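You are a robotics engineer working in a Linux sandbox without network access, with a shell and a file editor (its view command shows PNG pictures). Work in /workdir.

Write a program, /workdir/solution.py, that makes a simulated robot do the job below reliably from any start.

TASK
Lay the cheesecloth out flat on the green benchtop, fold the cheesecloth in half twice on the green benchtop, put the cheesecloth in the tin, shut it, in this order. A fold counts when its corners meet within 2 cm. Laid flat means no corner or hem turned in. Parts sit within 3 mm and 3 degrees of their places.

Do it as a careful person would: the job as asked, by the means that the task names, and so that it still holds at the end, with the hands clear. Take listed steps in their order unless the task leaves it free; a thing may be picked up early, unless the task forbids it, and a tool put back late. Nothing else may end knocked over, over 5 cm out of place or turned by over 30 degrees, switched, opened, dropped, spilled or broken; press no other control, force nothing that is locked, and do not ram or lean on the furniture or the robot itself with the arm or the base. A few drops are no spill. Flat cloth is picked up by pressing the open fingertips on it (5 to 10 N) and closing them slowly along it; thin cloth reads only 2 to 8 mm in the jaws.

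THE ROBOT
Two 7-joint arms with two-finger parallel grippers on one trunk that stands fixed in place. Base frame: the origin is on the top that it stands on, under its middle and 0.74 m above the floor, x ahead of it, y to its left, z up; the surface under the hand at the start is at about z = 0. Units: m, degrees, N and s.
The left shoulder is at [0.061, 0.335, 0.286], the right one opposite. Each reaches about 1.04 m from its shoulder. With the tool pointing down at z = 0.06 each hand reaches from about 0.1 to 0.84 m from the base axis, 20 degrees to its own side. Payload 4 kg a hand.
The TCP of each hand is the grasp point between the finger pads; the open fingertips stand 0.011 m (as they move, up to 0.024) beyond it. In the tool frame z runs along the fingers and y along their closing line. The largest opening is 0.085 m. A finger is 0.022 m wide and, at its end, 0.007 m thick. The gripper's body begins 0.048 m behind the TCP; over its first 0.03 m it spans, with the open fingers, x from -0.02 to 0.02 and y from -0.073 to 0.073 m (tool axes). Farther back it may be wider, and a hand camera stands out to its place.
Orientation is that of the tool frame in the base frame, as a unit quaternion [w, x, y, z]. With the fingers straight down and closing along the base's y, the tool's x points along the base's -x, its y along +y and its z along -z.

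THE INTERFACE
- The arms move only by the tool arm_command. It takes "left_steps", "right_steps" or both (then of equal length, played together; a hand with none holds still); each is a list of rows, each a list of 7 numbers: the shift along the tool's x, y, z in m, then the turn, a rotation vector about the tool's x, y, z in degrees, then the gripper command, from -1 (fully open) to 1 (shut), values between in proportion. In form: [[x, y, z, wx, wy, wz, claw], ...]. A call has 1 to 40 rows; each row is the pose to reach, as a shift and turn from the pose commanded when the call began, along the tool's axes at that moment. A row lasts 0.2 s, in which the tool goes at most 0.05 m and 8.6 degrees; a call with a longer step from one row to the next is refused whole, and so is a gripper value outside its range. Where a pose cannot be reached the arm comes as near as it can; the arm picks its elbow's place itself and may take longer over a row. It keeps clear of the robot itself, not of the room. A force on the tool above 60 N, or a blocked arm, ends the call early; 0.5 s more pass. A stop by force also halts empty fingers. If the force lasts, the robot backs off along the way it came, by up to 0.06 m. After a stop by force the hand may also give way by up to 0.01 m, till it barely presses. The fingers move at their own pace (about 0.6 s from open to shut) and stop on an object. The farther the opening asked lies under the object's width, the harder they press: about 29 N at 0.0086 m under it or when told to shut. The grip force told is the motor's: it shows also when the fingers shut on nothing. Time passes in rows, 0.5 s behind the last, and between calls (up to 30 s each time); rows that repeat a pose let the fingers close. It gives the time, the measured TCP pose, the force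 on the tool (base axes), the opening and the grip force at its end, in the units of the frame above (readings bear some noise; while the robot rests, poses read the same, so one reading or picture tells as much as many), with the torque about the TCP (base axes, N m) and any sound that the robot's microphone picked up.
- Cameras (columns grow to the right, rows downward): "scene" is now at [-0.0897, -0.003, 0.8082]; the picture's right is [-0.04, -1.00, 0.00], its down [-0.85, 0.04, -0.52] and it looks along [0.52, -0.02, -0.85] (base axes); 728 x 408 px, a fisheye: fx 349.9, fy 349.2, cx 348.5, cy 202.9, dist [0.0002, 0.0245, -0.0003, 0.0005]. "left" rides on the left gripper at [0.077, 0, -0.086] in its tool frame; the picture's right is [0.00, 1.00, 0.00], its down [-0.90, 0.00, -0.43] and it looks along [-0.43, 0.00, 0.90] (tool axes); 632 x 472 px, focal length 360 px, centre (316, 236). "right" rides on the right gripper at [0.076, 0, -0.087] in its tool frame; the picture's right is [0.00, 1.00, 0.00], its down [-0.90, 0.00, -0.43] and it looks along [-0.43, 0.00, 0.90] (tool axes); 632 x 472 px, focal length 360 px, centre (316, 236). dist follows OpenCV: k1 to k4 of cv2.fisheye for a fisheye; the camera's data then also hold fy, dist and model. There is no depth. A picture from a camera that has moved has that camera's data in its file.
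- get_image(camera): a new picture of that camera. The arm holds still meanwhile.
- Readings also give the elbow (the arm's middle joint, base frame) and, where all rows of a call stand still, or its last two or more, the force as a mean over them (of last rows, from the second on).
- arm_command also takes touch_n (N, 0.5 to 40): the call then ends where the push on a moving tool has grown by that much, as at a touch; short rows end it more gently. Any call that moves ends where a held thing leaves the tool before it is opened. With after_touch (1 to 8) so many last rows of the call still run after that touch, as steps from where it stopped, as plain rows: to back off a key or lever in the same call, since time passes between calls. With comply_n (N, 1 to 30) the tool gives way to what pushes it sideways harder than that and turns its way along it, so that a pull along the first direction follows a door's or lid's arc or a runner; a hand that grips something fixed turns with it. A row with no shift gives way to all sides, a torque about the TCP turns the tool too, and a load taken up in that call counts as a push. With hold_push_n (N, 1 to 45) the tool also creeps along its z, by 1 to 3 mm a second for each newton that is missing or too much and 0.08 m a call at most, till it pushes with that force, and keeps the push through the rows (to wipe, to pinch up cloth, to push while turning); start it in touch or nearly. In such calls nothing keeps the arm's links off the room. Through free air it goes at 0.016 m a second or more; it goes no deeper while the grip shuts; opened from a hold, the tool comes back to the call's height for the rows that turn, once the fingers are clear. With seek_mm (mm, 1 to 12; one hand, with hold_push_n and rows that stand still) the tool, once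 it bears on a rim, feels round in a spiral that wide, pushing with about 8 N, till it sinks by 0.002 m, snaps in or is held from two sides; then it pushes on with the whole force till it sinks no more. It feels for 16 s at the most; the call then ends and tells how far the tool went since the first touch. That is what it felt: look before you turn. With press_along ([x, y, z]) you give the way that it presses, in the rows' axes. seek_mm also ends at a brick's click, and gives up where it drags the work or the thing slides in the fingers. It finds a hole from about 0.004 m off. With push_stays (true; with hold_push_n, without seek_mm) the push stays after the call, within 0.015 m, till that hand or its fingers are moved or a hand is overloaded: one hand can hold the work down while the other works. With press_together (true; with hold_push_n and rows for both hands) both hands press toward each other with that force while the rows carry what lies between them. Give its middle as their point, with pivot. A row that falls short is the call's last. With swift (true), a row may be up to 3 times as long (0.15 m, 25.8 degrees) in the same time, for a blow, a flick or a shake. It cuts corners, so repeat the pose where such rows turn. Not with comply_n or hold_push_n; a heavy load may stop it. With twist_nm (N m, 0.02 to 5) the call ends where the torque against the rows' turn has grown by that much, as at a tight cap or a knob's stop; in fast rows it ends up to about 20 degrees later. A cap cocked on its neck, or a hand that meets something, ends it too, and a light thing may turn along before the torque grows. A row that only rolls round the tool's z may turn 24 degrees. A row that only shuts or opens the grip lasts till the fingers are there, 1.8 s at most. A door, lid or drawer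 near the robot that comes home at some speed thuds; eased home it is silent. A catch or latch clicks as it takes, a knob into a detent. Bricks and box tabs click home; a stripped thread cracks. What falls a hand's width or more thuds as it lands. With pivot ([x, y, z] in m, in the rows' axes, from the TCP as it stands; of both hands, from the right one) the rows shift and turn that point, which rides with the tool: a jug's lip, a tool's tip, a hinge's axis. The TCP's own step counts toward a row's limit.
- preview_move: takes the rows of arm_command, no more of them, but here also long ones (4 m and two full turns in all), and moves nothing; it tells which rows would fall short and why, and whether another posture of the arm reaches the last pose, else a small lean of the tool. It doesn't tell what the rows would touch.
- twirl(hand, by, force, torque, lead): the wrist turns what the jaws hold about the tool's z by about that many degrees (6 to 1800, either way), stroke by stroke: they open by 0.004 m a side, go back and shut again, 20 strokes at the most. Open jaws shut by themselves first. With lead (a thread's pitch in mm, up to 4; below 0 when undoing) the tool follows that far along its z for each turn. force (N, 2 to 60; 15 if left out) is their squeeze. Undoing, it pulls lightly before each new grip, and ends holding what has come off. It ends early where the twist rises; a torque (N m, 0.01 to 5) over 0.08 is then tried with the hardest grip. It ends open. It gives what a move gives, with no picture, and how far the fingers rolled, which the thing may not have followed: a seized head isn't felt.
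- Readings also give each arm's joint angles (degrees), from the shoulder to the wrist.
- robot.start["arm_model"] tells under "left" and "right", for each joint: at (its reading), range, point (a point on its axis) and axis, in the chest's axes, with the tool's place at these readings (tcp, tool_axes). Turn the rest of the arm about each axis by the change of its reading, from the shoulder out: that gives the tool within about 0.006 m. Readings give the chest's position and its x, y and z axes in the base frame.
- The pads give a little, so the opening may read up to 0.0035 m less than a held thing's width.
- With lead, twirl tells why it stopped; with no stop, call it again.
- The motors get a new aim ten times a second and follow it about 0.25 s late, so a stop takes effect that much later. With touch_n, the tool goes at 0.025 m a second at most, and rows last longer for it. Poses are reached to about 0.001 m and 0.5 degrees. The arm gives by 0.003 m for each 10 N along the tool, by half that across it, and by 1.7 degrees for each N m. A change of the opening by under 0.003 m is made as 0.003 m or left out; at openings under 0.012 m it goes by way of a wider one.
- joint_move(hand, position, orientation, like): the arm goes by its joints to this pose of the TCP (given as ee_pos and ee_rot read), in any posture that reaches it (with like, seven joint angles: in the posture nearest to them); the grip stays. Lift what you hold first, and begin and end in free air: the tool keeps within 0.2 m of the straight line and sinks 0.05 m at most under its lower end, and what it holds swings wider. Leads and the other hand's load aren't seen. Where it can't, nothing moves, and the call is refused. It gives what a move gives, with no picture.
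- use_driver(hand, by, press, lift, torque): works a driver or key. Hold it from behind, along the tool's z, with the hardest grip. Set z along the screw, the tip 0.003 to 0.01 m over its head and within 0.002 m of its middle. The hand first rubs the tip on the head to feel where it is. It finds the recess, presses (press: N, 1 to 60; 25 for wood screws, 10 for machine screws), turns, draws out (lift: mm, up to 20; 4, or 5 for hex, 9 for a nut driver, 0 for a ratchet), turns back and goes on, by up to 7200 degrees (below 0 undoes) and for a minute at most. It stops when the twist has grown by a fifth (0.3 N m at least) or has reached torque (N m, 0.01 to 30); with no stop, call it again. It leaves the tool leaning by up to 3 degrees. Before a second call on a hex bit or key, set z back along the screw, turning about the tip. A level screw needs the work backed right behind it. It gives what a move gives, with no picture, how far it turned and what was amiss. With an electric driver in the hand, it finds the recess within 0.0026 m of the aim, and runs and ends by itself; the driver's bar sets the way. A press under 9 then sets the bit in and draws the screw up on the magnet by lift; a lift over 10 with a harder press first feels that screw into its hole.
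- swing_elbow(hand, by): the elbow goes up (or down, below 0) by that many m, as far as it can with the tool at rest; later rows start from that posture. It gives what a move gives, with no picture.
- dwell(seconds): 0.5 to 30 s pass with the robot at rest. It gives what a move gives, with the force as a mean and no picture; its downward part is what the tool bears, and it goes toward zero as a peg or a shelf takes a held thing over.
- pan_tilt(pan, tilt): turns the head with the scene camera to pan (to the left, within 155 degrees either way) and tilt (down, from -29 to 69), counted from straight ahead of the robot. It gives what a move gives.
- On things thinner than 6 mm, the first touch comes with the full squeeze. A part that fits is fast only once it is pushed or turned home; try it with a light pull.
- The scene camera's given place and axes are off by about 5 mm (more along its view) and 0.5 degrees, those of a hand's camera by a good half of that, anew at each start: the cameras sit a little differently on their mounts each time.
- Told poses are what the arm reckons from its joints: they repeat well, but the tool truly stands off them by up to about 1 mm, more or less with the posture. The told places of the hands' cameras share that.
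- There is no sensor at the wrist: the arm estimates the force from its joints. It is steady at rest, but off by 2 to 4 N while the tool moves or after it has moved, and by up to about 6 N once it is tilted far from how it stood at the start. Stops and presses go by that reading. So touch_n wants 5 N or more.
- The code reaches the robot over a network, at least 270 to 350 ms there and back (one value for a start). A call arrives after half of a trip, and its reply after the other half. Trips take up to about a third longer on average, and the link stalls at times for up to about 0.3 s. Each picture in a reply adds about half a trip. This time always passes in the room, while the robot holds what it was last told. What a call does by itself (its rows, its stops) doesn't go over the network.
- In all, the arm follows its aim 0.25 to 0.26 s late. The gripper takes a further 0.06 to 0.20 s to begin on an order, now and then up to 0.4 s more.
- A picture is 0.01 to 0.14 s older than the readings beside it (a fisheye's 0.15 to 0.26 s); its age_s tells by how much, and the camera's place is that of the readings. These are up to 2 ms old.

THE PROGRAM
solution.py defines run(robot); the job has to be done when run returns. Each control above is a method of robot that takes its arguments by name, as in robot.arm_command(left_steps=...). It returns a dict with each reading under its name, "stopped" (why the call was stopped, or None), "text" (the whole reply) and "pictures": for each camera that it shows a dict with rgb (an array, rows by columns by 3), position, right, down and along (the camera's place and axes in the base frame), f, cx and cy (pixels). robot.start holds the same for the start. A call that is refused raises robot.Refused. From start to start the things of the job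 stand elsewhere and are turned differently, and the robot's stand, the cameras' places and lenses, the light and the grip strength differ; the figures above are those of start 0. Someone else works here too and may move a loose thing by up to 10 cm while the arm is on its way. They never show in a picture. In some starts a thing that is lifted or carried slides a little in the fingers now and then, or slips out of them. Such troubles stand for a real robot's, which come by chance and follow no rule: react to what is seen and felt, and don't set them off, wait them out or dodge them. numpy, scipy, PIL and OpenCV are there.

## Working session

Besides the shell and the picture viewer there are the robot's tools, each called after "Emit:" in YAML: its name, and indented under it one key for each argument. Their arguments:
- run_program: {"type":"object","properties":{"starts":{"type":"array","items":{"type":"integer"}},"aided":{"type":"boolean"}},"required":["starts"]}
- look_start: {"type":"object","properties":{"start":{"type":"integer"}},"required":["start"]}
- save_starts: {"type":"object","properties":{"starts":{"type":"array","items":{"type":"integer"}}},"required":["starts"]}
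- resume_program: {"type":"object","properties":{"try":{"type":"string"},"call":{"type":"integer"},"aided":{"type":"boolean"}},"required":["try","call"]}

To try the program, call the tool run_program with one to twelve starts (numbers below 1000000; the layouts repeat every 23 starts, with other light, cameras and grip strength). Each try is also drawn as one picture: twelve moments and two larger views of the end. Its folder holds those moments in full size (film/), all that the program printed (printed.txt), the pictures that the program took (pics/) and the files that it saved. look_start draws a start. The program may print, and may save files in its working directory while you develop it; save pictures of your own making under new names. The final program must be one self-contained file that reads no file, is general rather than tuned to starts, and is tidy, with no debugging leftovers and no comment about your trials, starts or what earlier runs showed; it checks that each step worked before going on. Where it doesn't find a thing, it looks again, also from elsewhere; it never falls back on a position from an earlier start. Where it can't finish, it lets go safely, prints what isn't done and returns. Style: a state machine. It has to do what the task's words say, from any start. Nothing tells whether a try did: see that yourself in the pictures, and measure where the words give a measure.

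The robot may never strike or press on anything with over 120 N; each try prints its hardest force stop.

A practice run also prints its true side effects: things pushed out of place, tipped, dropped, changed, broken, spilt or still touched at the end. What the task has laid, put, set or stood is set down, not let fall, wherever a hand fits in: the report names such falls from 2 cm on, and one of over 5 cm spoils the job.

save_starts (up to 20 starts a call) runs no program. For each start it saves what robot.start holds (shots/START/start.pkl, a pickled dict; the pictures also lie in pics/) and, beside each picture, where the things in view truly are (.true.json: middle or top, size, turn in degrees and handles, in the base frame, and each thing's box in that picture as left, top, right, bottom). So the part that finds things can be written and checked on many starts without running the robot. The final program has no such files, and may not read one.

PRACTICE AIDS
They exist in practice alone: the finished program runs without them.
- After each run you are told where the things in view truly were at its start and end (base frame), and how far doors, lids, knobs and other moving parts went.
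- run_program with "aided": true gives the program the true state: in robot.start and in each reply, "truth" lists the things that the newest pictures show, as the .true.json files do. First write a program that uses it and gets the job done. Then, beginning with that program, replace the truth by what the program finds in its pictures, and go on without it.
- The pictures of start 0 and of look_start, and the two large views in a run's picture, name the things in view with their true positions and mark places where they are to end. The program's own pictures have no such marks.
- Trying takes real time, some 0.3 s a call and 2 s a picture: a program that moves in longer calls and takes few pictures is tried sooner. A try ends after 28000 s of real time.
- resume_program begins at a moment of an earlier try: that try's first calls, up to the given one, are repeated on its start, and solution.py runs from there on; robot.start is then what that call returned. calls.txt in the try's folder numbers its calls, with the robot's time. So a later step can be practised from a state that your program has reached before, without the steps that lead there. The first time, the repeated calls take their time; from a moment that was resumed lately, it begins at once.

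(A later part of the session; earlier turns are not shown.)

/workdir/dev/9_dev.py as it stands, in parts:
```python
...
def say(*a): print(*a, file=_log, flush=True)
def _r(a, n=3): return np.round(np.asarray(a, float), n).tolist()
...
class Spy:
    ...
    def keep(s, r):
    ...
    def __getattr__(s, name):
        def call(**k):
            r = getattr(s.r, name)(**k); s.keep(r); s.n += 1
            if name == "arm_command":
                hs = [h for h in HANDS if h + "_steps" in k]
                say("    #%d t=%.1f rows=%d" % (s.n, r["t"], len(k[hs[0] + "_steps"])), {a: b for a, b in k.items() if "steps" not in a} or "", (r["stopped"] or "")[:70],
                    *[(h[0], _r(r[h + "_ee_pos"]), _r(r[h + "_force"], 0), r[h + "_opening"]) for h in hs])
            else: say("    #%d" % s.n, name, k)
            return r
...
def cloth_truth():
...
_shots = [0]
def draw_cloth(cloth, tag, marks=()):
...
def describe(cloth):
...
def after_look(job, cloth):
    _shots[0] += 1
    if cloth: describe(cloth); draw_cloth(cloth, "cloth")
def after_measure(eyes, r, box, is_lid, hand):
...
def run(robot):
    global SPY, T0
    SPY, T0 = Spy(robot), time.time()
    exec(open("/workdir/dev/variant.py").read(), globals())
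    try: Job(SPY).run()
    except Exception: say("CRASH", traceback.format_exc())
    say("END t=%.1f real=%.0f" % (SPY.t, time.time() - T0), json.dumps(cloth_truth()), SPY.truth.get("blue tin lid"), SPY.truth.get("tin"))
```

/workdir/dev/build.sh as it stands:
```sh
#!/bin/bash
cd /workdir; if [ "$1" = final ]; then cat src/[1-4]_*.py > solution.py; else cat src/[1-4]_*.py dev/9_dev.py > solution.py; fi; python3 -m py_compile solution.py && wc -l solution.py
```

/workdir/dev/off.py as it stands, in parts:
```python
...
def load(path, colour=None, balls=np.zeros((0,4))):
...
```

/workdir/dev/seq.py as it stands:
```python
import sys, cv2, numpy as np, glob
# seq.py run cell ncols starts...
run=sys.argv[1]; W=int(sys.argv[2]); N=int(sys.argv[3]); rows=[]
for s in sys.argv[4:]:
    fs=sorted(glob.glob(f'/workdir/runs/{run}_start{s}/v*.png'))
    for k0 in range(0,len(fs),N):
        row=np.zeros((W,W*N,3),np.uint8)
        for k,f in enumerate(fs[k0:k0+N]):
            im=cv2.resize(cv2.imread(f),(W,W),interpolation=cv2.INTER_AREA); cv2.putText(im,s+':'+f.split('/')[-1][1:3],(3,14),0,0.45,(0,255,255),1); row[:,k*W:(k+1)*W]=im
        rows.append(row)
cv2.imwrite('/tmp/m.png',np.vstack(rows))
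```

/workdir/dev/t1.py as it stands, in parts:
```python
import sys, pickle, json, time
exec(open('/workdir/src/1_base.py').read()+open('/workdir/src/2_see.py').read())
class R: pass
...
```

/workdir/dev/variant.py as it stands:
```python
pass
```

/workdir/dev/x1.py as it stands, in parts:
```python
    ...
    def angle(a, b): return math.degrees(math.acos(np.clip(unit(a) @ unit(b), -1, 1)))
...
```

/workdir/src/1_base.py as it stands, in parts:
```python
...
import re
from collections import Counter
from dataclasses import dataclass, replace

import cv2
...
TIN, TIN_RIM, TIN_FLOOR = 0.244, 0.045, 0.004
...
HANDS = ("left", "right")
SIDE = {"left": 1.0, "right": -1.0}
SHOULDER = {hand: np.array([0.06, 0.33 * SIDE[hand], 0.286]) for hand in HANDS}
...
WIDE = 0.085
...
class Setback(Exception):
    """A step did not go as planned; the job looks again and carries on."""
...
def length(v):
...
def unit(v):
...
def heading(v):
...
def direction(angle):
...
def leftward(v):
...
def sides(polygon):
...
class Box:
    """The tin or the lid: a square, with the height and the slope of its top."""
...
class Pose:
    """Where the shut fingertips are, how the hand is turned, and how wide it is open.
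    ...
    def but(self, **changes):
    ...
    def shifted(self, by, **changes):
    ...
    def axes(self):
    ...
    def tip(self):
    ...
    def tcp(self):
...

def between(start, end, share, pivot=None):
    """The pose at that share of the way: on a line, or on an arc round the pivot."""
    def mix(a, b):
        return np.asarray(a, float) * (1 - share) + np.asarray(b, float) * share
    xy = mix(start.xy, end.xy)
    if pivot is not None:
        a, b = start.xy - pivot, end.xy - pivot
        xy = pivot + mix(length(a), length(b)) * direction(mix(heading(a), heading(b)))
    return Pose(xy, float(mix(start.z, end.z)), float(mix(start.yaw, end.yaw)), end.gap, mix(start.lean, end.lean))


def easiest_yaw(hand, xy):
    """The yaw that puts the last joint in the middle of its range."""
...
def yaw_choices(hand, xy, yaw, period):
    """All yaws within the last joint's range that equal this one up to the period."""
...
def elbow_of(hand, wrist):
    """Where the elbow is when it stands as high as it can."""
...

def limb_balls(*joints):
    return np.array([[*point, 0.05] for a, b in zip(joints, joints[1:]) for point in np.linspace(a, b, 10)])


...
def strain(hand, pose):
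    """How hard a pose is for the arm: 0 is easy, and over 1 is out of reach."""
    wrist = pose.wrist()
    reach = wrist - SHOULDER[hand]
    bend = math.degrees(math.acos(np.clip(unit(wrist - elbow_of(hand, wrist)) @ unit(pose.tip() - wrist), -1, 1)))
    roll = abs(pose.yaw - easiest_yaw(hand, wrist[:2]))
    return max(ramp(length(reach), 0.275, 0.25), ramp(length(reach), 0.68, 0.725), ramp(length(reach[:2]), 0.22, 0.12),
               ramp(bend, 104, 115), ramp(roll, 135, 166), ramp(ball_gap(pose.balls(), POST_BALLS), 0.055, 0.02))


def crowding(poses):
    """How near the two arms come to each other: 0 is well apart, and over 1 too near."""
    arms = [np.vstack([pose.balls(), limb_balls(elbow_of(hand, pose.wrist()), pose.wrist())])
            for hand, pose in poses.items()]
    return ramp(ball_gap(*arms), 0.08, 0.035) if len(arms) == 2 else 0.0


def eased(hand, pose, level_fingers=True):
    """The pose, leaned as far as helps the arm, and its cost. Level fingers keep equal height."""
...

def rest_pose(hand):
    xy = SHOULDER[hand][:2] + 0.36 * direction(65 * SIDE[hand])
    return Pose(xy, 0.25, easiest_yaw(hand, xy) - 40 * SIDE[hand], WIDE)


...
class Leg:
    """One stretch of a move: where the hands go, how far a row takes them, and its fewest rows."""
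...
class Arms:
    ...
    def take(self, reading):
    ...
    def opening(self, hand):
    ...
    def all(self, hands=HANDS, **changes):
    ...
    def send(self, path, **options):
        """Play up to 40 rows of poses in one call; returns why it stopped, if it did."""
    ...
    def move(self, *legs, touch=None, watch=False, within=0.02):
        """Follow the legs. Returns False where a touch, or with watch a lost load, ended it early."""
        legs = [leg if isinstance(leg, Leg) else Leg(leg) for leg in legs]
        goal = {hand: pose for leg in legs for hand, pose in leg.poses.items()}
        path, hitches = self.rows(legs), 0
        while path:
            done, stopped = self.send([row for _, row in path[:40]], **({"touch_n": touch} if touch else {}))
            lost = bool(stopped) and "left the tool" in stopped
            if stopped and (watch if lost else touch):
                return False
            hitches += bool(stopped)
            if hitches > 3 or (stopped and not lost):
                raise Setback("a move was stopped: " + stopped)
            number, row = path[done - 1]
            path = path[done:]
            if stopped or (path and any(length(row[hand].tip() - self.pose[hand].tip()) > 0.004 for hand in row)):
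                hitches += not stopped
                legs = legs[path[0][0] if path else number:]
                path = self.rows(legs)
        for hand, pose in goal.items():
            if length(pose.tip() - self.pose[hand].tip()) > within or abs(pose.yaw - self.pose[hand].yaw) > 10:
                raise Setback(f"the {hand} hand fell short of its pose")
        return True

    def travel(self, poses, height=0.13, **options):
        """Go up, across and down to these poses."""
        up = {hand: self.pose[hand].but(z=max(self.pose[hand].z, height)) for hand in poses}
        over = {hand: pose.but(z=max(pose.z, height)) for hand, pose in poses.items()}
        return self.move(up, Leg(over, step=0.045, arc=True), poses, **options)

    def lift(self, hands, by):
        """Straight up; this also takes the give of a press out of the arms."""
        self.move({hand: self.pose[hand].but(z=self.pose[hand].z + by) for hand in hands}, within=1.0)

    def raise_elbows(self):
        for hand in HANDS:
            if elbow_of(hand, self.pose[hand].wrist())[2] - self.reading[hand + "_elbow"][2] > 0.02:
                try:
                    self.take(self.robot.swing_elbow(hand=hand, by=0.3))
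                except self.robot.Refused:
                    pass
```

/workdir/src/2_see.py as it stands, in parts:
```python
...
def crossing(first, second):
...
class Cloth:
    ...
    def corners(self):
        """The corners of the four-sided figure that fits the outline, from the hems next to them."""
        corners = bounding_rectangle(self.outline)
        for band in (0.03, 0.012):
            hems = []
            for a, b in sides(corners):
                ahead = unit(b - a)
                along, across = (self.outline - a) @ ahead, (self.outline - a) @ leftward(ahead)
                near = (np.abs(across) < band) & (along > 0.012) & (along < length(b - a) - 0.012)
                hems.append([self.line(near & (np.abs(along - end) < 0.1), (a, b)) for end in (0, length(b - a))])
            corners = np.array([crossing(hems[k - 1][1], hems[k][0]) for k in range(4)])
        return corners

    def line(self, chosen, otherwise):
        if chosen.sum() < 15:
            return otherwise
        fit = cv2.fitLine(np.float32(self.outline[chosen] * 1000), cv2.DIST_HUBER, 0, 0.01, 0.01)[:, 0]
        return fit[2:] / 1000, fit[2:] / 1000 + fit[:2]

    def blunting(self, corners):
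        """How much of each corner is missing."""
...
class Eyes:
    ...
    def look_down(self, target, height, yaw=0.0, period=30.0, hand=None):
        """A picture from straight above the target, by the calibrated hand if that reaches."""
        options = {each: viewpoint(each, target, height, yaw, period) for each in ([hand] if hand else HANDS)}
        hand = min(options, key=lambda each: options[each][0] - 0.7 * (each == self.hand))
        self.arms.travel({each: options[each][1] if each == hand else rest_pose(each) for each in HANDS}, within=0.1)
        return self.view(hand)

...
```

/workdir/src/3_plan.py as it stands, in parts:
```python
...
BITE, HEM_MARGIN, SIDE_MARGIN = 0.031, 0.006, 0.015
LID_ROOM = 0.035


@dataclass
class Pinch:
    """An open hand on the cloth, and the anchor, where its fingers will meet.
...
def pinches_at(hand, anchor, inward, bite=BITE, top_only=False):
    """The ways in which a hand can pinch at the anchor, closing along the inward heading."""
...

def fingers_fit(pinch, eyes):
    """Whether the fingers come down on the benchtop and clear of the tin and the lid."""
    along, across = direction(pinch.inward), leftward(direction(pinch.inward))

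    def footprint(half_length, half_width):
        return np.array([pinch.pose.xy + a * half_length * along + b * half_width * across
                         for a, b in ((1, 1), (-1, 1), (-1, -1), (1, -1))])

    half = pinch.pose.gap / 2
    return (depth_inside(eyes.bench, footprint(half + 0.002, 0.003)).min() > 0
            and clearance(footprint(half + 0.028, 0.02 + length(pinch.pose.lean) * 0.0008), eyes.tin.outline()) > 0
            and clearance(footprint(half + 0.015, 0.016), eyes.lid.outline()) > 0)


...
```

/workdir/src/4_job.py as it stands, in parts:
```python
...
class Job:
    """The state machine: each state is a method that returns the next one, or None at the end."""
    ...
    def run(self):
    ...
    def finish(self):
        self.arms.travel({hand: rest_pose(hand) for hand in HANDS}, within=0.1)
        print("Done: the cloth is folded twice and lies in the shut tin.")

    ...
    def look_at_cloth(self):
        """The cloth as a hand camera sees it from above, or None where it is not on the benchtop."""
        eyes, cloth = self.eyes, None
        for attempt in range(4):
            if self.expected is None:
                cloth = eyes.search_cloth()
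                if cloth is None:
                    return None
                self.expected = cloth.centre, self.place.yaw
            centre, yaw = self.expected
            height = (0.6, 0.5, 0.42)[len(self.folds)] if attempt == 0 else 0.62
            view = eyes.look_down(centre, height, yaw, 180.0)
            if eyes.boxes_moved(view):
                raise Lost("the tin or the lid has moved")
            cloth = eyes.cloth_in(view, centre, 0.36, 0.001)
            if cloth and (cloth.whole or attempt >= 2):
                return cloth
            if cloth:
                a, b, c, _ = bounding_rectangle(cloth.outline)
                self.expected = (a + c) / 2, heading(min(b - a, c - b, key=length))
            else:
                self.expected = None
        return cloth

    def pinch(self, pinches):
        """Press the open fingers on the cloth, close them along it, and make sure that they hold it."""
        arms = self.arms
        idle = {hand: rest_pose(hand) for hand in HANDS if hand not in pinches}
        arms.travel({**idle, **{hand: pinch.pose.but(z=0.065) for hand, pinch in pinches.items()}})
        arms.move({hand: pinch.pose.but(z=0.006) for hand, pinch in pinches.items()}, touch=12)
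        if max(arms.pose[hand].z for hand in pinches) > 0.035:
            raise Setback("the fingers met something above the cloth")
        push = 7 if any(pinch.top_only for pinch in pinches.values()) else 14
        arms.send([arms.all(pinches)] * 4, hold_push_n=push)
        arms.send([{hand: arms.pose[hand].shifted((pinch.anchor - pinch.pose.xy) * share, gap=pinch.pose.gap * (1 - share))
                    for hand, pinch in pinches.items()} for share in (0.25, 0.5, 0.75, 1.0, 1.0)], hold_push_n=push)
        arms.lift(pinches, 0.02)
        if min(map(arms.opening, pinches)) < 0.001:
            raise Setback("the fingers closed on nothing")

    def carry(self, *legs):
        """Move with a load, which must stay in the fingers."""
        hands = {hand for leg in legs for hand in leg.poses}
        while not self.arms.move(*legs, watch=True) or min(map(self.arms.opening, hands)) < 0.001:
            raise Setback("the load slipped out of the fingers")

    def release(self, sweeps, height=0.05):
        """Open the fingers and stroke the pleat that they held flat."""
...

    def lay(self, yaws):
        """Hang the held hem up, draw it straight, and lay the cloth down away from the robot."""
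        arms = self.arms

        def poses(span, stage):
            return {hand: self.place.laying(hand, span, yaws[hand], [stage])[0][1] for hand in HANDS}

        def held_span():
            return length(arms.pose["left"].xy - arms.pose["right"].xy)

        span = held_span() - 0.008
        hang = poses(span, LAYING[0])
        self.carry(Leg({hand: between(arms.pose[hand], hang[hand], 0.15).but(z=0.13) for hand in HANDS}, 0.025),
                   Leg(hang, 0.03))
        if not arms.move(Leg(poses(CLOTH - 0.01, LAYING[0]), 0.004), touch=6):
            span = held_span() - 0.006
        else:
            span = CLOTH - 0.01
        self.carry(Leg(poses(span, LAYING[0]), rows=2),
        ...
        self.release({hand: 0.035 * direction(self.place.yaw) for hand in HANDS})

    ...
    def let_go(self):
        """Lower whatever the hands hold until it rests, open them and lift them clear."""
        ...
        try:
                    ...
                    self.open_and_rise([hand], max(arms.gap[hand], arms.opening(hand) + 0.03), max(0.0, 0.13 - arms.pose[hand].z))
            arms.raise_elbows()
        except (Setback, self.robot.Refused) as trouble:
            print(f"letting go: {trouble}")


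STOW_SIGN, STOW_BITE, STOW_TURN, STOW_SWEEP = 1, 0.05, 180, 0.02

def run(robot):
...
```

```bash
cd /workdir; python3 - <<'E'
import re
p='src/1_base.py'; s=open(p).read()
s=s.replace('''def limb_balls(*joints):''','''def angle_between(first, second):
    return math.degrees(math.acos(np.clip(unit(first) @ unit(second), -1, 1)))


def plain_posture(hand, pose):
    """The joint angles for a pose with the elbow up and the arm in one upright plane."""
    wrist = pose.wrist()
    elbow, out = elbow_of(hand, wrist), unit(wrist[:2] - SHOULDER[hand][:2])
    upper = elbow - SHOULDER[hand]
    return [-SIDE[hand] * heading(out), heading((upper[2], upper[:2] @ out)), 0.0, angle_between(upper, wrist - elbow),
            0.0, angle_between(wrist - elbow, pose.tip() - wrist), SIDE[hand] * float(easiest_yaw(hand, wrist[:2]) - pose.yaw)]


def limb_balls(*joints):''')
s=s.replace('''    bend = math.degrees(math.acos(np.clip(unit(wrist - elbow_of(hand, wrist)) @ unit(pose.tip() - wrist), -1, 1)))
''','''    bend = angle_between(wrist - elbow_of(hand, wrist), pose.tip() - wrist)
''')
s=s.replace('''limb_balls(elbow_of(hand, pose.wrist()), pose.wrist())])
            for hand''','''limb_balls(SHOULDER[hand], elbow_of(hand, pose.wrist()), pose.wrist())])
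            for hand''')
s=s.replace('''def rest_pose(hand):
    xy = SHOULDER[hand][:2] + 0.36 * direction(65 * SIDE[hand])
    return Pose(xy, 0.25, easiest_yaw(hand, xy) - 40 * SIDE[hand], WIDE)
''','''def rest_pose(hand, swing=25):
    """Out of the way: swung to its own side by that angle."""
    xy = SHOULDER[hand][:2] + 0.38 * direction(swing * SIDE[hand])
    return Pose(xy, 0.22, easiest_yaw(hand, xy) - 0.6 * swing * SIDE[hand], WIDE)
''')
a=s.index('        for hand, pose in goal.items():\n            if length(pose.tip()'); 
s=s[:a]+'''        for hand, pose in goal.items():
            if not self.reached(hand, pose, within):
                raise Setback(f"the {hand} hand fell short of its pose")
        return True

    def reached(self, hand, pose, within=0.02):
        return length(pose.tip() - self.pose[hand].tip()) < within and abs(pose.yaw - self.pose[hand].yaw) < 10

    def twisted(self, hand):
        """Whether the arm has strayed from its plain posture, where joints run into their stops."""
        plain = plain_posture(hand, self.pose[hand])
        return abs(self.reading[hand + "_joint angles"][0] - plain[0]) > 30

    def go_by_joints(self, hand, pose):
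        x, y, z, w = map(float, Rotation.from_matrix(pose.axes()).as_quat())
        self.take(self.robot.joint_move(hand=hand, position=list(map(float, pose.tcp())), orientation=[w, x, y, z],
                                        like=plain_posture(hand, pose)))

    def travel(self, poses, height=0.13):
        """Go up, across and down to these poses. An arm that is twisted or held up goes by its joints."""
        up = {hand: self.pose[hand].but(z=max(self.pose[hand].z, height)) for hand in poses}
        over = {hand: pose.but(z=max(pose.z, height)) for hand, pose in poses.items()}
        direct = {hand: pose for hand, pose in over.items() if not self.twisted(hand)}
        if not all(self.reached(hand, pose, 0.005) for hand, pose in over.items()):
            with suppress(Setback):
                self.move(up, Leg({**up, **direct}, step=0.045, arc=True))
        for hand, _ in itertools.product(poses, range(2)) if False else [(h, k) for k in range(2) for h in poses]:
            if self.twisted(hand) or not self.reached(hand, over[hand]):
                with suppress(self.robot.Refused):
                    self.go_by_joints(hand, over[hand])
        for hand, pose in over.items():
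            if not self.reached(hand, pose, 0.05):
                raise Setback(f"the {hand} arm found no way to its pose")
        if any(pose.z < height or pose.gap != self.gap[hand] for hand, pose in poses.items()):
            self.move(Leg(poses, rows=2), within=0.05)

    def lift(self, hands, by):
        """Straight up; this also takes the give of a press out of the arms."""
        self.move({hand: self.pose[hand].but(z=self.pose[hand].z + by) for hand in hands}, within=1.0)
'''
s=s.replace('''        for hand, _ in itertools.product(poses, range(2)) if False else [(h, k) for k in range(2) for h in poses]:
''','''        for hand in list(poses) * 2:
''')
s=s.replace('from collections import Counter\n','from collections import Counter\nfrom contextlib import suppress\n')
open(p,'w').write(s)
p='src/2_see.py'; s=open(p).read()
s=s.replace("self.arms.travel({hand: rest_pose(hand) for hand in HANDS}, within=0.1)","self.arms.travel({hand: rest_pose(hand, 65) for hand in HANDS})")
s=s.replace("rest_pose(each) for each in HANDS}, within=0.1)","rest_pose(each) for each in HANDS})")
open(p,'w').write(s)
p='src/3_plan.py'; s=open(p).read()
s=s.replace('''def fingers_fit(''','''def strokes_at(hand, edge, outward, reach):
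    """The ways in which a hand can iron: one finger pins the cloth at the anchor, the other slides out to the edge."""
    way = direction(outward)
    centre, anchor = edge - way * (reach - IRON_OVER) / 2, edge - way * reach
    options = [eased(hand, Pose(centre, 0.0, yaw, reach + IRON_OVER, -IRON_TILT * way))
               for yaw in yaw_choices(hand, centre, outward + 90, 180)]
    return [Pinch(pose, anchor, outward + 180, cost, False) for cost, pose in options]


def fingers_fit(''')
s=s.replace("LID_ROOM = 0.035\n","LID_ROOM = 0.035\nIRON_OVER, IRON_TILT, IRON_PUSH = 0.004, 1.5, 8\n")
open(p,'w').write(s)
p='src/4_job.py'; s=open(p).read()
s=s.replace("            arms.raise_elbows()\n","")
s=s.replace("rest_pose(hand) for hand in HANDS}, within=0.1)","rest_pose(hand) for hand in HANDS})")
s=s.replace("        while not self.arms.move(*legs, watch=True)","        if not self.arms.move(*legs, watch=True)")
s=s.replace('''    def lay(self, yaws):''','''    def stroke(self, strokes):
        """Press the shut fingers on the cloth and open them so that only the outer one moves."""
        arms = self.arms
        shut = {hand: stroke.pose.but(xy=stroke.anchor, gap=0.0) for hand, stroke in strokes.items()}
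        arms.move(Leg({hand: pose.but(z=0.035) for hand, pose in shut.items()}, rows=3),
                  Leg({hand: pose.but(z=0.008) for hand, pose in shut.items()}, 0.015))
        arms.send([arms.all(strokes)] * 4, hold_push_n=IRON_PUSH)
        arms.send([{hand: arms.pose[hand].shifted((stroke.pose.xy - stroke.anchor) * share, gap=stroke.pose.gap * share,
                                                  z=arms.pose[hand].z - retreat(stroke.pose.gap * share))
                    for hand, stroke in strokes.items()} for share in (*np.linspace(0.125, 1, 8), 1.0)], hold_push_n=IRON_PUSH)
        arms.lift(strokes, 0.04)

    def lay(self, yaws):''')
open(p,'w').write(s)
p='src/1_base.py'; s=open(p).read()
s=s.replace('''def between(start''','''def retreat(gap):
    """How far the fingertips draw back as they open."""
    return 0.013 * (gap / WIDE) ** 2.3


def between(start''')
open(p,'w').write(s)
p='dev/9_dev.py'; s=open(p).read()
s=s.replace('''r[h + "_opening"]) for h in hs])''','''r[h + "_opening"], [round(r[h + "_joint angles"][q]) for q in (0, 1, 2)]) for h in hs], *[l[:200] for l in r["text"].split("\\n") if "out of reach" in l or "short" in l])''')
s=s.replace('''else: say("    #%d" % s.n, name, k)''','''else: say("    #%d" % s.n, name, {a: _r(b) if isinstance(b, list) else b for a, b in k.items()})''')
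s=s.replace('''            r = getattr(s.r, name)(**k); s.keep(r); s.n += 1
''','''            try: r = getattr(s.r, name)(**k)
            except s.Refused as e: say("    REFUSED", name, k.get("hand"), e); raise
            s.keep(r); s.n += 1
''')
s=s.replace('''    if cloth: describe(cloth); draw_cloth(cloth, "cloth")''','''    if cloth:
        describe(cloth); draw_cloth(cloth, "cloth")
        pickle.dump(dict(outline=cloth.outline, truth=cloth_truth(), bench=job.eyes.bench, tin=vars(job.eyes.tin), lid=vars(job.eyes.lid), place=vars(job.place), folds=job.folds,
                         origin=cloth.grid.origin, step=cloth.grid.step, values=np.float16(cloth.seen.values), valid=cloth.seen.valid), open("c%02d.pkl" % _shots[0], "wb"))''')
s=s.replace('''    try: Job(SPY).run()''','''    try: globals().get("experiment", lambda r: Job(r).run())(SPY)''')
open(p,'w').write(s)
E
grep -n "TRUE\|get_image\|STATE" runs/036_start16/log.txt | cut -c1-170 | sed -n 22,40p; grep "PLACE\|BOX" runs/036_start16/log.txt runs/036_start19/log.txt | cut -c1-420 | head -4;  grep -n "STATE fold" -B4 runs/036_start19/log.txt | cut -c1-200
```

```text
72:    #49 get_image {'camera': 'left'}
74:  TRUE {"own_corners": [[0.605, 0.09, 0.001], [0.305, 0.069, 0.014], [0.634, 0.082, 0.001], [0.591, -0.194, 0.02]], "lies_open": 0.45, "top_z": 0.029}
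75:STATE spread t=161.0 real=438
87:STATE inspect t=197.4 real=524
89:    #60 get_image {'camera': 'left'}
91:  TRUE {"own_corners": [[0.245, 0.138, 0.001], [0.589, 0.125, 0.001], [0.587, -0.22, 0.001], [0.262, -0.166, 0.003]], "lies_open": 0.98, "top_z": 0.013}
92:STATE spread t=202.2 real=532
104:STATE inspect t=234.7 real=621
106:    #71 get_image {'camera': 'left'}
108:  TRUE {"own_corners": [[0.273, 0.163, 0.008], [0.246, -0.177, 0.01], [0.577, -0.222, 0.014], [0.575, 0.094, 0.003]], "lies_open": 0.96, "top_z": 0.019}
109:STATE spread t=240.3 real=627
121:STATE inspect t=270.9 real=693
123:    #82 get_image {'camera': 'left'}
125:  TRUE {"own_corners": [[0.292, 0.177, 0.009], [0.25, -0.158, 0.01], [0.587, -0.22, 0.011], [0.588, 0.088, 0.011]], "lies_open": 0.95, "top_z": 0.021}
126:STATE spread t=275.7 real=699
138:STATE inspect t=306.8 real=763
140:    #93 get_image {'camera': 'left'}
142:  TRUE {"own_corners": [[0.297, 0.22, 0.007], [0.241, -0.117, 0.01], [0.576, -0.19, 0.012], [0.588, 0.119, 0.01]], "lies_open": 0.96, "top_z": 0.02}
runs/036_start16/log.txt:  BOX tin left [0.4386, 0.3601] z 0.0489 tilt 0.00 ('err', [-0.4, 0.1], 0.12, 'true', [0.439, 0.36, 0.023], 0)
runs/036_start16/log.txt:  PLACE Workplace(centre=array([ 0.415, -0.04 ]), yaw=0.0, run_up=0.4) bench [[-0.068, 0.608], [-0.068, -0.684], [0.634, -0.684], [0.627, 0.608]] mount {'left': [0.001, 0.0014, 0.0017, 0.0027, 0.0059, -0.0006]} lid Box(centre=array([ 0.44599995, -0.44000008]), yaw=np.float64(20.0), size=0.248, z=0.011, slope=(0.0, 0.0)) {'name': 'green benchtop', 'top': [0.28, -0.05, 0.0], 'size': [1.28, 0.68
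runs/036_start19/log.txt:  BOX tin left [0.4714, 0.3851] z 0.0477 tilt 0.00 ('err', [0.4, -0.9], -0.58, 'true', [0.471, 0.386, 0.023], 0)
runs/036_start19/log.txt:  PLACE Workplace(centre=array([ 4.15000000e-01, -8.32667268e-17]), yaw=0.0, run_up=0.4) bench [[-0.082, 0.604], [-0.076, -0.701], [0.628, -0.698], [0.632, 0.607]] mount {'left': [0.0057, -0.0035, 0.0015, -0.0069, -0.0029, 0.0023]} lid Box(centre=array([ 0.34113809, -0.43699457]), yaw=np.float64(30.0), size=0.248, z=0.011, slope=(0.0, 0.0)) {'name': 'green benchtop', 'top': [0.28, -0.05, 0.0]
71-    #48 t=155.6 rows=22   ('l', [0.357, 0.0, 0.499], [0.0, 0.0, -0.0], 0.0847) ('r', [0.212, -0.656, 0.274], [1.0, 1.0, -2.0], 0.0847)
72-    #49 get_image {'camera': 'left'}
73-  SHAPE area 0.1237 whole True sides [0.352, 0.3436, 0.3559, 0.3405] blunt [0.004, 0.002, 0.001, 0.002] wavy 0.0085 creases 0 corners [[0.241, 0.164], [0.24, -0.189], [0.583, -0.178], [0.581, 0.177
74-  TRUE {"own_corners": [[0.243, -0.188, 0.001], [0.24, 0.158, 0.001], [0.582, 0.179, 0.009], [0.579, -0.176, 0.016]], "lies_open": 0.97, "top_z": 0.016}
75:STATE fold_once t=155.6 real=384
--
86-    #57 t=182.3 rows=18   ('l', [0.268, -0.013, 0.399], [-0.0, -0.0, 0.0], 0.0851) ('r', [0.216, -0.656, 0.277], [2.0, 1.0, -3.0], 0.0851)
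87-    #58 get_image {'camera': 'left'}
88-  SHAPE area 0.0625 whole True sides [0.1752, 0.3603, 0.174, 0.3504] blunt [0.001, 0.002, 0.001, 0.003] wavy 0.0046 creases 118 corners [[0.226, -0.187], [0.401, -0.193], [0.41, 0.167], [0.236, 0.1
89-  TRUE {"own_corners": [[0.227, -0.187, 0.001], [0.235, 0.159, 0.001], [0.233, 0.164, 0.009], [0.229, -0.181, 0.003]], "lies_open": 0.49, "top_z": 0.017}
90:STATE fold_again t=182.3 real=445
```

```bash
cd /workdir; cat >> dev/9_dev.py <<'E'
def setup(robot, run):
    """A job as it stood in that earlier try, from its log."""
    text = open("/workdir/runs/%s/log.txt" % run).read(); line = [l for l in text.split("\n") if "PLACE" in l][-1]
    job = Job(robot); e = job.eyes; array = np.array
    job.place = eval(re.search(r"Workplace\(.*?run_up=[\d.]+\)", line).group(0)); e.bench = np.array(eval(re.search(r"bench (\[\[.*?\]\])", line).group(1)))
    e.mount = {h: np.array(m) for h, m in eval(re.search(r"mount (\{.*?\})", line).group(1)).items()}; e.hand = list(e.mount)[0]
    e.lid = eval(re.search(r"lid (Box\(.*?slope=.*?\)\))", line).group(1))
    t = [a for a in json.load(open("/workdir/shots/%d/pics/000_scene.true.json" % (int(run.split("start")[1]) % 23)))["things"] if a["name"] == "tin"][0]
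    e.tin = Box(np.array(t["centre"][:2]), t["yaw"], TIN, TIN_RIM); job.expected = job.place.centre, job.place.yaw
    return job
E
cat > dev/variant.py <<'E'
def experiment(robot):
    job = setup(robot, "036_start16"); arms = job.arms
    def look():
        job.cloth = job.look_at_cloth(); return job.cloth.corners()
    def iron(edge, outward, reach):
        opts = [(s.cost, h, s) for h in HANDS for s in strokes_at(h, edge, outward, reach)]
        _, h, s = min(opts, key=lambda o: o[0] + 0.1 * length(o[2].anchor - SHOULDER[o[1]][:2]))
        arms.travel({**{k: rest_pose(k) for k in HANDS}, h: s.pose.but(xy=s.anchor, z=0.065, gap=0.0)})
        job.stroke({h: s})
    q = look(); c = q.mean(axis=0)
    k = int(np.argmax(job.cloth.blunting(q)))
    iron(q[k], heading(q[k] - c), 0.075)
    q = look()
    for k in range(4):
        iron(q[k], heading(q[k] - c), 0.06)
    q = look()
E
dev/build.sh
```

```text
1613 solution.py
```

Emit:
resume_program:
  try: "036_start16"
  call: 70
  aided: true

```text
start 16: the program ran to its end; ended at 324 s after 37 calls; force stops 0; side effects: none; picture: runs/039_start16/film.png
truly, at the start (base frame, m): cheesecloth middle [0.419, -0.075, 0.018], its own corners [[0.356, -0.158, 0.001], [0.34, -0.028, 0.001], [0.341, -0.03, 0.013], [0.549, -0.152, 0.001]], 28% lying open; green benchtop top [0.28, -0.05, 0.0], turned -90.0 degrees; cloth tin top [0.439, 0.36, 0.004], turned -14.0 degrees; tin middle [0.439, 0.36, 0.023], turned -14.0 degrees; blue tin lid middle [0.453, -0.452, 0.022], turned -162.0 degrees
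truly, at the end (base frame, m): cheesecloth middle [0.431, -0.033, 0.002], its own corners [[0.271, 0.163, 0.004], [0.244, -0.186, 0.01], [0.589, -0.229, 0.011], [0.592, 0.101, 0.013]], 97% lying open; green benchtop top [0.28, -0.05, 0.0], turned -90.0 degrees; cloth tin top [0.439, 0.36, 0.004], turned -14.0 degrees; tin middle [0.439, 0.36, 0.023], turned -14.0 degrees; blue tin lid middle [0.453, -0.452, 0.022], turned -162.0 degrees
```

```bash
cd /workdir; cat runs/039_start16/log.txt | cut -c1-230; python3 dev/seq.py 039 500 3 16
```

```text
    #1 t=243.3 rows=7   ('l', [0.358, -0.041, 0.499], [1.0, 2.0, -0.0], 0.0851, [56, 21, -4]) ('r', [0.403, -0.491, 0.245], [-2.0, 1.0, -1.0], 0.0851, [-24, 13, 2])
    #2 get_image {'camera': 'left'}
  SHAPE area 0.1233 whole True sides [0.3562, 0.3571, 0.3197, 0.3523] blunt [0.009, 0.006, 0.005, 0.004] wavy 0.0250 creases 478 corners [[0.234, -0.185], [0.587, -0.227], [0.583, 0.13], [0.266, 0.166]]
  TRUE {"own_corners": [[0.273, 0.163, 0.008], [0.246, -0.177, 0.01], [0.577, -0.222, 0.014], [0.575, 0.094, 0.003]], "lies_open": 0.96, "top_z": 0.019}
    #3 t=248.6 rows=17   ('l', [0.404, 0.493, 0.247], [0.0, 2.0, 0.0], 0.0851, [-11, 14, 18]) ('r', [0.291, -0.136, 0.152], [-2.0, -1.0, -0.0], 0.0, [30, 14, -12])
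    #4 t=250.5 rows=2   ('l', [0.404, 0.49, 0.244], [-1.0, 2.0, 2.0], 0.0851, [-11, 14, 18]) ('r', [0.292, -0.135, 0.09], [-2.0, -1.0, -1.0], 0.0, [32, 23, -10])
    #5 t=252.3 rows=5   ('r', [0.292, -0.136, 0.032], [-1.0, 0.0, 0.0], 0.0, [35, 32, -6])
    #6 t=253.9 rows=4 {'hold_push_n': 8}  ('r', [0.292, -0.136, 0.025], [-1.0, -0.0, 9.0], 0.0, [36, 33, -5])
    #7 t=256.6 rows=9 {'hold_push_n': 8}  ('r', [0.262, -0.161, 0.015], [-1.0, 2.0, 7.0], 0.0803, [38, 34, -2])
    #8 t=257.6 rows=1   ('r', [0.261, -0.162, 0.051], [-1.0, -0.0, -0.0], 0.0792, [35, 26, -6])
    #9 t=262.9 rows=19   ('l', [0.357, -0.04, 0.498], [0.0, 2.0, 0.0], 0.0851, [54, 20, -8]) ('r', [0.405, -0.491, 0.243], [-2.0, 1.0, -2.0], 0.0851, [-21, 14, 5])
    #10 get_image {'camera': 'left'}
  SHAPE area 0.1235 whole True sides [0.3561, 0.3573, 0.3196, 0.3553] blunt [0.005, 0.005, 0.005, 0.005] wavy 0.0262 creases 476 corners [[0.233, -0.187], [0.587, -0.227], [0.583, 0.13], [0.265, 0.167]]
  TRUE {"own_corners": [[0.273, 0.163, 0.008], [0.24, -0.182, 0.01], [0.577, -0.222, 0.014], [0.575, 0.094, 0.003]], "lies_open": 0.97, "top_z": 0.02}
    #11 t=266.6 rows=10   ('l', [0.28, -0.148, 0.154], [-1.0, 3.0, 2.0], 0.0, [54, 38, -18]) ('r', [0.404, -0.491, 0.244], [-2.0, 0.0, -2.0], 0.0851, [-21, 14, 5])
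    #12 t=267.9 rows=2   ('l', [0.279, -0.147, 0.089], [-0.0, 3.0, 2.0], 0.0, [54, 44, -16]) ('r', [0.405, -0.49, 0.244], [-2.0, 0.0, -3.0], 0.0851, [-21, 14, 5])
    #13 t=270.5 rows=5   ('l', [0.279, -0.147, 0.033], [-0.0, 2.0, 0.0], 0.0, [56, 48, -15])
    #14 t=272.1 rows=4 {'hold_push_n': 8}  ('l', [0.278, -0.148, 0.026], [-1.0, 3.0, 10.0], 0.0, [56, 49, -14])
    #15 t=274.8 rows=9 {'hold_push_n': 8}  ('l', [0.255, -0.169, 0.019], [1.0, 6.0, 9.0], 0.0659, [60, 50, -14])
    #16 t=275.8 rows=1   ('l', [0.254, -0.168, 0.054], [-1.0, 2.0, -1.0], 0.0644, [59, 47, -15])
    #17 t=281.2 rows=23   ('l', [0.405, 0.49, 0.245], [1.0, 3.0, 1.0], 0.0851, [-20, 13, 7]) ('r', [0.547, -0.181, 0.154], [-1.0, -1.0, -1.0], 0.0, [10, 36, -12])
    #18 t=282.4 rows=2   ('l', [0.405, 0.49, 0.244], [0.0, 2.0, 2.0], 0.0851, [-20, 14, 7]) ('r', [0.548, -0.181, 0.089], [-2.0, 0.0, -1.0], 0.0, [11, 41, -11])
    #19 t=284.2 rows=5   ('r', [0.547, -0.181, 0.032], [-1.0, 1.0, -1.0], 0.0, [12, 46, -9])
    #20 t=285.8 rows=4 {'hold_push_n': 8}  ('r', [0.549, -0.181, 0.025], [-3.0, -0.0, 10.0], 0.0, [12, 47, -9])
    #21 t=288.4 rows=9 {'hold_push_n': 8}  ('r', [0.569, -0.204, 0.018], [-4.0, 2.0, 9.0], 0.0659, [8, 49, -10])
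    #22 t=289.4 rows=1   ('r', [0.567, -0.206, 0.052], [-3.0, 1.0, -1.0], 0.064, [8, 46, -10])
    #23 t=294.1 rows=15   ('l', [0.539, 0.089, 0.155], [0.0, 2.0, 0.0], 0.0, [21, 39, -11]) ('r', [0.405, -0.491, 0.244], [-1.0, 0.0, -0.0], 0.0847, [-23, 14, 3])
    #24 t=296.1 rows=2   ('l', [0.54, 0.087, 0.089], [1.0, 3.0, -1.0], 0.0, [22, 44, -10]) ('r', [0.405, -0.491, 0.245], [-1.0, 0.0, -0.0], 0.0847, [-23, 14, 3])
    #25 t=297.9 rows=5   ('l', [0.54, 0.089, 0.032], [0.0, 2.0, 0.0], 0.0, [22, 49, -9])
    #26 t=299.5 rows=4 {'hold_push_n': 8}  ('l', [0.541, 0.088, 0.025], [-2.0, 3.0, 8.0], 0.0, [22, 50, -9])
    #27 t=302.1 rows=9 {'hold_push_n': 8}  ('l', [0.563, 0.11, 0.02], [-2.0, 3.0, 10.0], 0.0659, [19, 51, -9])
    #28 t=303.2 rows=1   ('l', [0.562, 0.111, 0.053], [-1.0, 3.0, 1.0], 0.0644, [19, 48, -9])
    #29 t=307.2 rows=16   ('l', [0.303, 0.118, 0.155], [-1.0, 4.0, 2.0], 0.0, [8, 21, -42]) ('r', [0.405, -0.491, 0.244], [-2.0, -0.0, 0.0], 0.0847, [-23, 14, 3])
    #30 joint_move {'hand': 'left', 'position': [0.303, 0.119, 0.154], 'orientation': [-0.004, -0.324, 0.946, 0.012], 'like': [41.25, 15.686, 0.0, 120.991, 0.0, 44.796, 100.996]}
    #31 t=311.2 rows=2   ('l', [0.303, 0.12, 0.089], [-0.0, 2.0, 2.0], 0.0, [40, 24, -2]) ('r', [0.404, -0.49, 0.243], [-1.0, -1.0, 0.0], 0.0847, [-23, 14, 3])
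    #32 t=313.0 rows=5   ('l', [0.303, 0.119, 0.032], [-0.0, 2.0, 2.0], 0.0, [40, 33, -2])
    #33 t=314.6 rows=4 {'hold_push_n': 8}  ('l', [0.303, 0.119, 0.027], [-0.0, 2.0, 1.0], 0.0, [40, 34, -2])
    #34 t=317.2 rows=9 {'hold_push_n': 8}  ('l', [0.284, 0.143, 0.02], [2.0, 1.0, 6.0], 0.0651, [39, 34, -1])
    #35 t=318.2 rows=1   ('l', [0.284, 0.144, 0.057], [0.0, 1.0, 2.0], 0.0644, [38, 27, -3])
    #36 t=323.7 rows=23   ('l', [0.36, -0.042, 0.498], [1.0, 3.0, -0.0], 0.0851, [63, 21, 10]) ('r', [0.404, -0.491, 0.244], [-1.0, -0.0, 0.0], 0.0847, [-23, 14, 3])
    #37 get_image {'camera': 'left'}
  SHAPE area 0.1245 whole True sides [0.3547, 0.353, 0.3426, 0.3529] blunt [0.003, 0.001, 0.007, 0.003] wavy 0.0116 creases 97 corners [[0.239, -0.189], [0.592, -0.229], [0.607, 0.124], [0.267, 0.163]]
  TRUE {"own_corners": [[0.271, 0.163, 0.004], [0.244, -0.186, 0.01], [0.589, -0.229, 0.011], [0.592, 0.101, 0.013]], "lies_open": 0.97, "top_z": 0.018}
END t=323.7 real=93 {"own_corners": [[0.271, 0.163, 0.004], [0.244, -0.186, 0.01], [0.589, -0.229, 0.011], [0.592, 0.101, 0.013]], "lies_open": 0.97, "top_z": 0.018} {'name': 'blue tin lid', 'centre': [0.453, -0.452, 0.022], 'size
```

View /tmp/m.png

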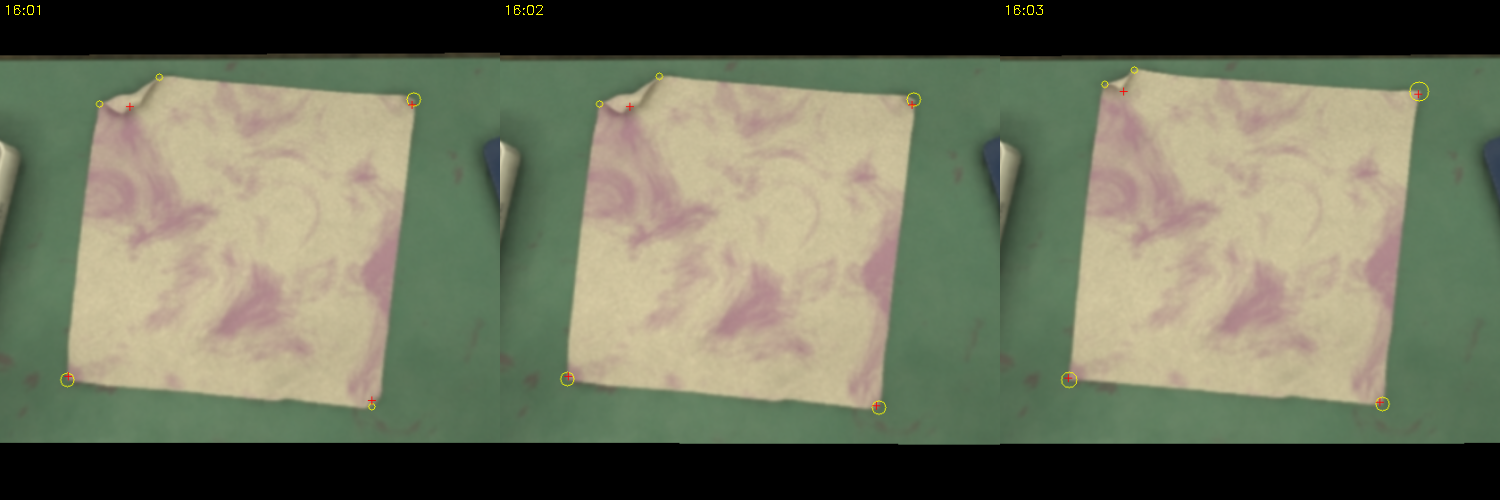

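```bash
cd /workdir; python3 - <<'E'
p='src/2_see.py'; s=open(p).read()
old=s[s.index('        for band in (0.03, 0.012):\n            hems'):s.index('        return corners\n\n    def line')]
new='''        for band, stretch in ((0.04, 1.0), (0.015, 1.0), (0.007, 0.13)):
            hems = []
            for a, b in sides(corners):
                ahead = unit(b - a)
                along, across = (self.outline - a) @ ahead, (self.outline - a) @ leftward(ahead)
                near = (np.abs(across) < band) & (along > 0.025) & (along < length(b - a) - 0.025)
                hems.append([self.line(near & (np.abs(along - end) < stretch), (a, b)) for end in (0, length(b - a))])
            corners = np.array([crossing(hems[k - 1][1], hems[k][0]) for k in range(4)])
'''
s=s.replace(old,new).replace("cv2.DIST_HUBER, 0, 0.01, 0.01","cv2.DIST_L1, 0, 0.01, 0.01")
open(p,'w').write(s)
E
cat > dev/variant.py <<'E'
def experiment(robot):
    job = setup(robot, "036_start16"); arms = job.arms
    def look():
        job.cloth = job.look_at_cloth(); return job.cloth.corners()
    def iron(edge, outward, reach):
        opts = [(s.cost, h, s) for h in HANDS for s in strokes_at(h, edge, outward, reach)]
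        _, h, s = min(opts, key=lambda o: o[0] + 0.1 * length(o[2].anchor - SHOULDER[o[1]][:2]))
        arms.travel({**{k: rest_pose(k) for k in HANDS}, h: s.pose.but(xy=s.anchor, z=0.065, gap=0.0)})
        job.stroke({h: s})
    global IRON_TILT, IRON_PUSH, IRON_OVER
    for IRON_TILT, IRON_PUSH, IRON_OVER in ((1.5, 8, 0.004), (1.5, 8, 0.004), (0.5, 8, 0.004), (0.0, 14, 0.004), (0.0, 14, -0.012)):
        q = look(); c = q.mean(axis=0)
        k = int(np.argmax(q @ [1, 1]))
        iron(q[k], heading(q[k] - c), 0.07)
    q = look()
E
dev/build.sh
```

```text
1613 solution.py
```

Emit:
resume_program:
  try: "036_start16"
  call: 70
  aided: true

```text
start 16: the program ran to its end; ended at 333 s after 45 calls; force stops 0; side effects: none; picture: runs/040_start16/film.png
truly, at the start (base frame, m): cheesecloth middle [0.419, -0.075, 0.018], its own corners [[0.356, -0.158, 0.001], [0.34, -0.028, 0.001], [0.341, -0.03, 0.013], [0.549, -0.152, 0.001]], 28% lying open; green benchtop top [0.28, -0.05, 0.0], turned -90.0 degrees; cloth tin top [0.439, 0.36, 0.004], turned -14.0 degrees; tin middle [0.439, 0.36, 0.023], turned -14.0 degrees; blue tin lid middle [0.453, -0.452, 0.022], turned -162.0 degrees
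truly, at the end (base frame, m): cheesecloth middle [0.458, -0.007, 0.001], its own corners [[0.305, 0.187, 0.008], [0.272, -0.154, 0.01], [0.608, -0.2, 0.014], [0.641, 0.137, 0.023]], 100% lying open; green benchtop top [0.28, -0.05, 0.0], turned -90.0 degrees; cloth tin top [0.439, 0.36, 0.004], turned -14.0 degrees; tin middle [0.439, 0.36, 0.023], turned -14.0 degrees; blue tin lid middle [0.453, -0.452, 0.022], turned -162.0 degrees
```

```bash
cd /workdir; grep "SHAPE\|TRUE\|CRASH\|Error" runs/040_start16/log.txt | cut -c1-230; python3 dev/seq.py 040 330 6 16
```

```text
  SHAPE area 0.1232 whole True sides [0.3528, 0.3502, 0.3536, 0.3539] blunt [0.008, 0.004, 0.031, 0.006] wavy 0.0245 creases 474 corners [[0.236, -0.185], [0.586, -0.227], [0.615, 0.122], [0.265, 0.168]]
  TRUE {"own_corners": [[0.273, 0.163, 0.008], [0.246, -0.177, 0.01], [0.577, -0.222, 0.014], [0.575, 0.094, 0.003]], "lies_open": 0.96, "top_z": 0.019}
  SHAPE area 0.1245 whole True sides [0.3528, 0.3483, 0.3588, 0.3538] blunt [0.008, 0.003, 0.01, 0.006] wavy 0.0078 creases 0 corners [[0.236, -0.185], [0.586, -0.226], [0.62, 0.12], [0.265, 0.168]]
  TRUE {"own_corners": [[0.273, 0.163, 0.008], [0.246, -0.177, 0.01], [0.577, -0.222, 0.014], [0.604, 0.105, 0.024]], "lies_open": 0.97, "top_z": 0.024}
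  SHAPE area 0.1243 whole True sides [0.3532, 0.3475, 0.3586, 0.3541] blunt [0.008, 0.004, 0.01, 0.006] wavy 0.0069 creases 0 corners [[0.236, -0.185], [0.587, -0.227], [0.62, 0.119], [0.265, 0.168]]
  TRUE {"own_corners": [[0.273, 0.163, 0.008], [0.246, -0.177, 0.01], [0.577, -0.222, 0.014], [0.605, 0.105, 0.024]], "lies_open": 0.97, "top_z": 0.024}
  SHAPE area 0.1249 whole True sides [0.3527, 0.3502, 0.3593, 0.3546] blunt [0.008, 0.004, 0.008, 0.007] wavy 0.0057 creases 0 corners [[0.235, -0.184], [0.585, -0.226], [0.622, 0.122], [0.265, 0.169]]
  TRUE {"own_corners": [[0.273, 0.163, 0.008], [0.246, -0.177, 0.01], [0.577, -0.222, 0.014], [0.608, 0.109, 0.024]], "lies_open": 0.98, "top_z": 0.024}
  SHAPE area 0.1268 whole True sides [0.3551, 0.3566, 0.3544, 0.3561] blunt [0.008, 0.004, 0.008, 0.005] wavy 0.0058 creases 0 corners [[0.249, -0.171], [0.601, -0.216], [0.639, 0.138], [0.287, 0.183]]
  TRUE {"own_corners": [[0.293, 0.178, 0.008], [0.259, -0.163, 0.01], [0.594, -0.21, 0.014], [0.628, 0.125, 0.023]], "lies_open": 0.99, "top_z": 0.023}
  SHAPE area 0.1270 whole True sides [0.3552, 0.3567, 0.3582, 0.3565] blunt [0.008, 0.003, 0.01, 0.005] wavy 0.0064 creases 0 corners [[0.262, -0.162], [0.614, -0.205], [0.655, 0.149], [0.3, 0.192]]
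  TRUE {"own_corners": [[0.305, 0.187, 0.008], [0.272, -0.154, 0.01], [0.608, -0.2, 0.014], [0.641, 0.137, 0.023]], "lies_open": 1.0, "top_z": 0.023}
```

View /tmp/m.png

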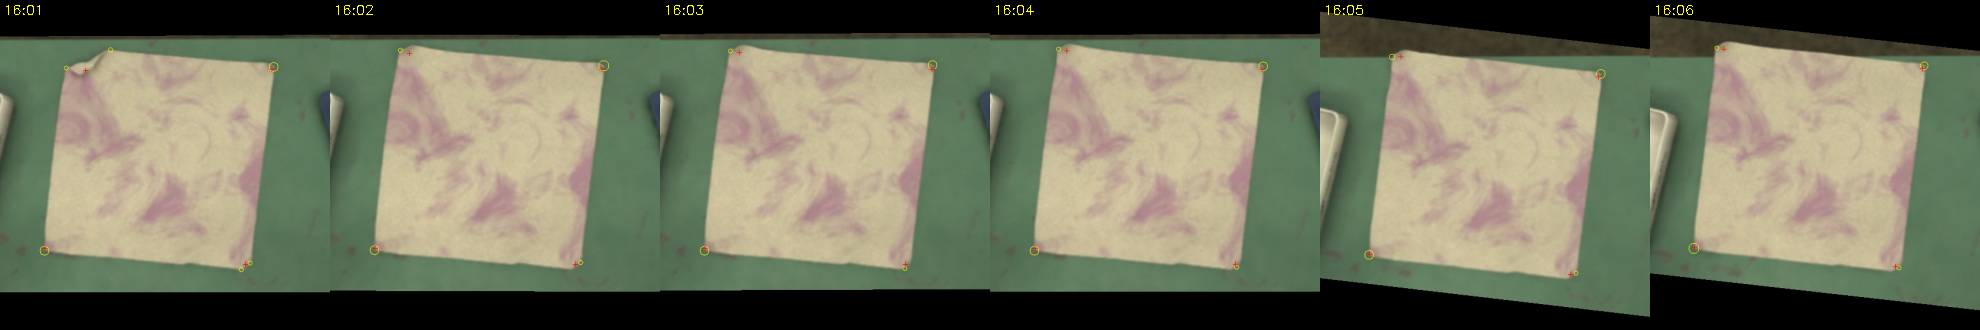

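```bash
cd /workdir; sed -i 's/push = 7 if any/push = LIGHT_PUSH if any/; s/^STOW_SIGN, /LIGHT_PUSH = 7\nSTOW_SIGN, /' src/4_job.py; cat > dev/variant.py <<'E'
def experiment(robot):
    job = setup(robot, "036_start19"); arms = job.arms
    job.folds = [0]; job.expected = np.array([0.32, -0.01]), 0.0
    global LIGHT_PUSH
    for n, (LIGHT_PUSH, depth, bite) in enumerate([(3, 0.05, 0.031), (5, 0.05, 0.031), (7, 0.05, 0.031), (10, 0.05, 0.031), (4, 0.08, 0.031), (7, 0.08, 0.031), (4, 0.06, 0.02), (7, 0.06, 0.02)]):
        if n % 2 == 0: job.cloth = job.look_at_cloth(); q = job.cloth.corners()
        h = HANDS[n % 2]
        corner = max(q, key=lambda p: p @ [-1, SIDE[h]]); inward = -45 * SIDE[h] if n not in (2, 3) else 0
        p = min(pinches_at(h, corner + depth * direction(-45 * SIDE[h]), inward, bite, True), key=lambda p: p.cost)
        try:
            job.pinch({h: p}); z = arms.pose[h].z
            arms.move({h: arms.pose[h].but(z=0.06)}); robot.get_image(camera="scene")
            say("TRIAL", LIGHT_PUSH, depth, bite, arms.opening(h), [c for c in cloth_truth()["own_corners"] if c[1] * SIDE[h] > 0])
            arms.move({h: arms.pose[h].but(z=0.008)})
            job.release({h: -0.03 * direction(inward)})
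        except Setback as e: say("TRIAL", LIGHT_PUSH, depth, bite, e); job.let_go()
    job.look_at_cloth()
E
dev/build.sh
```

```text
1614 solution.py
```

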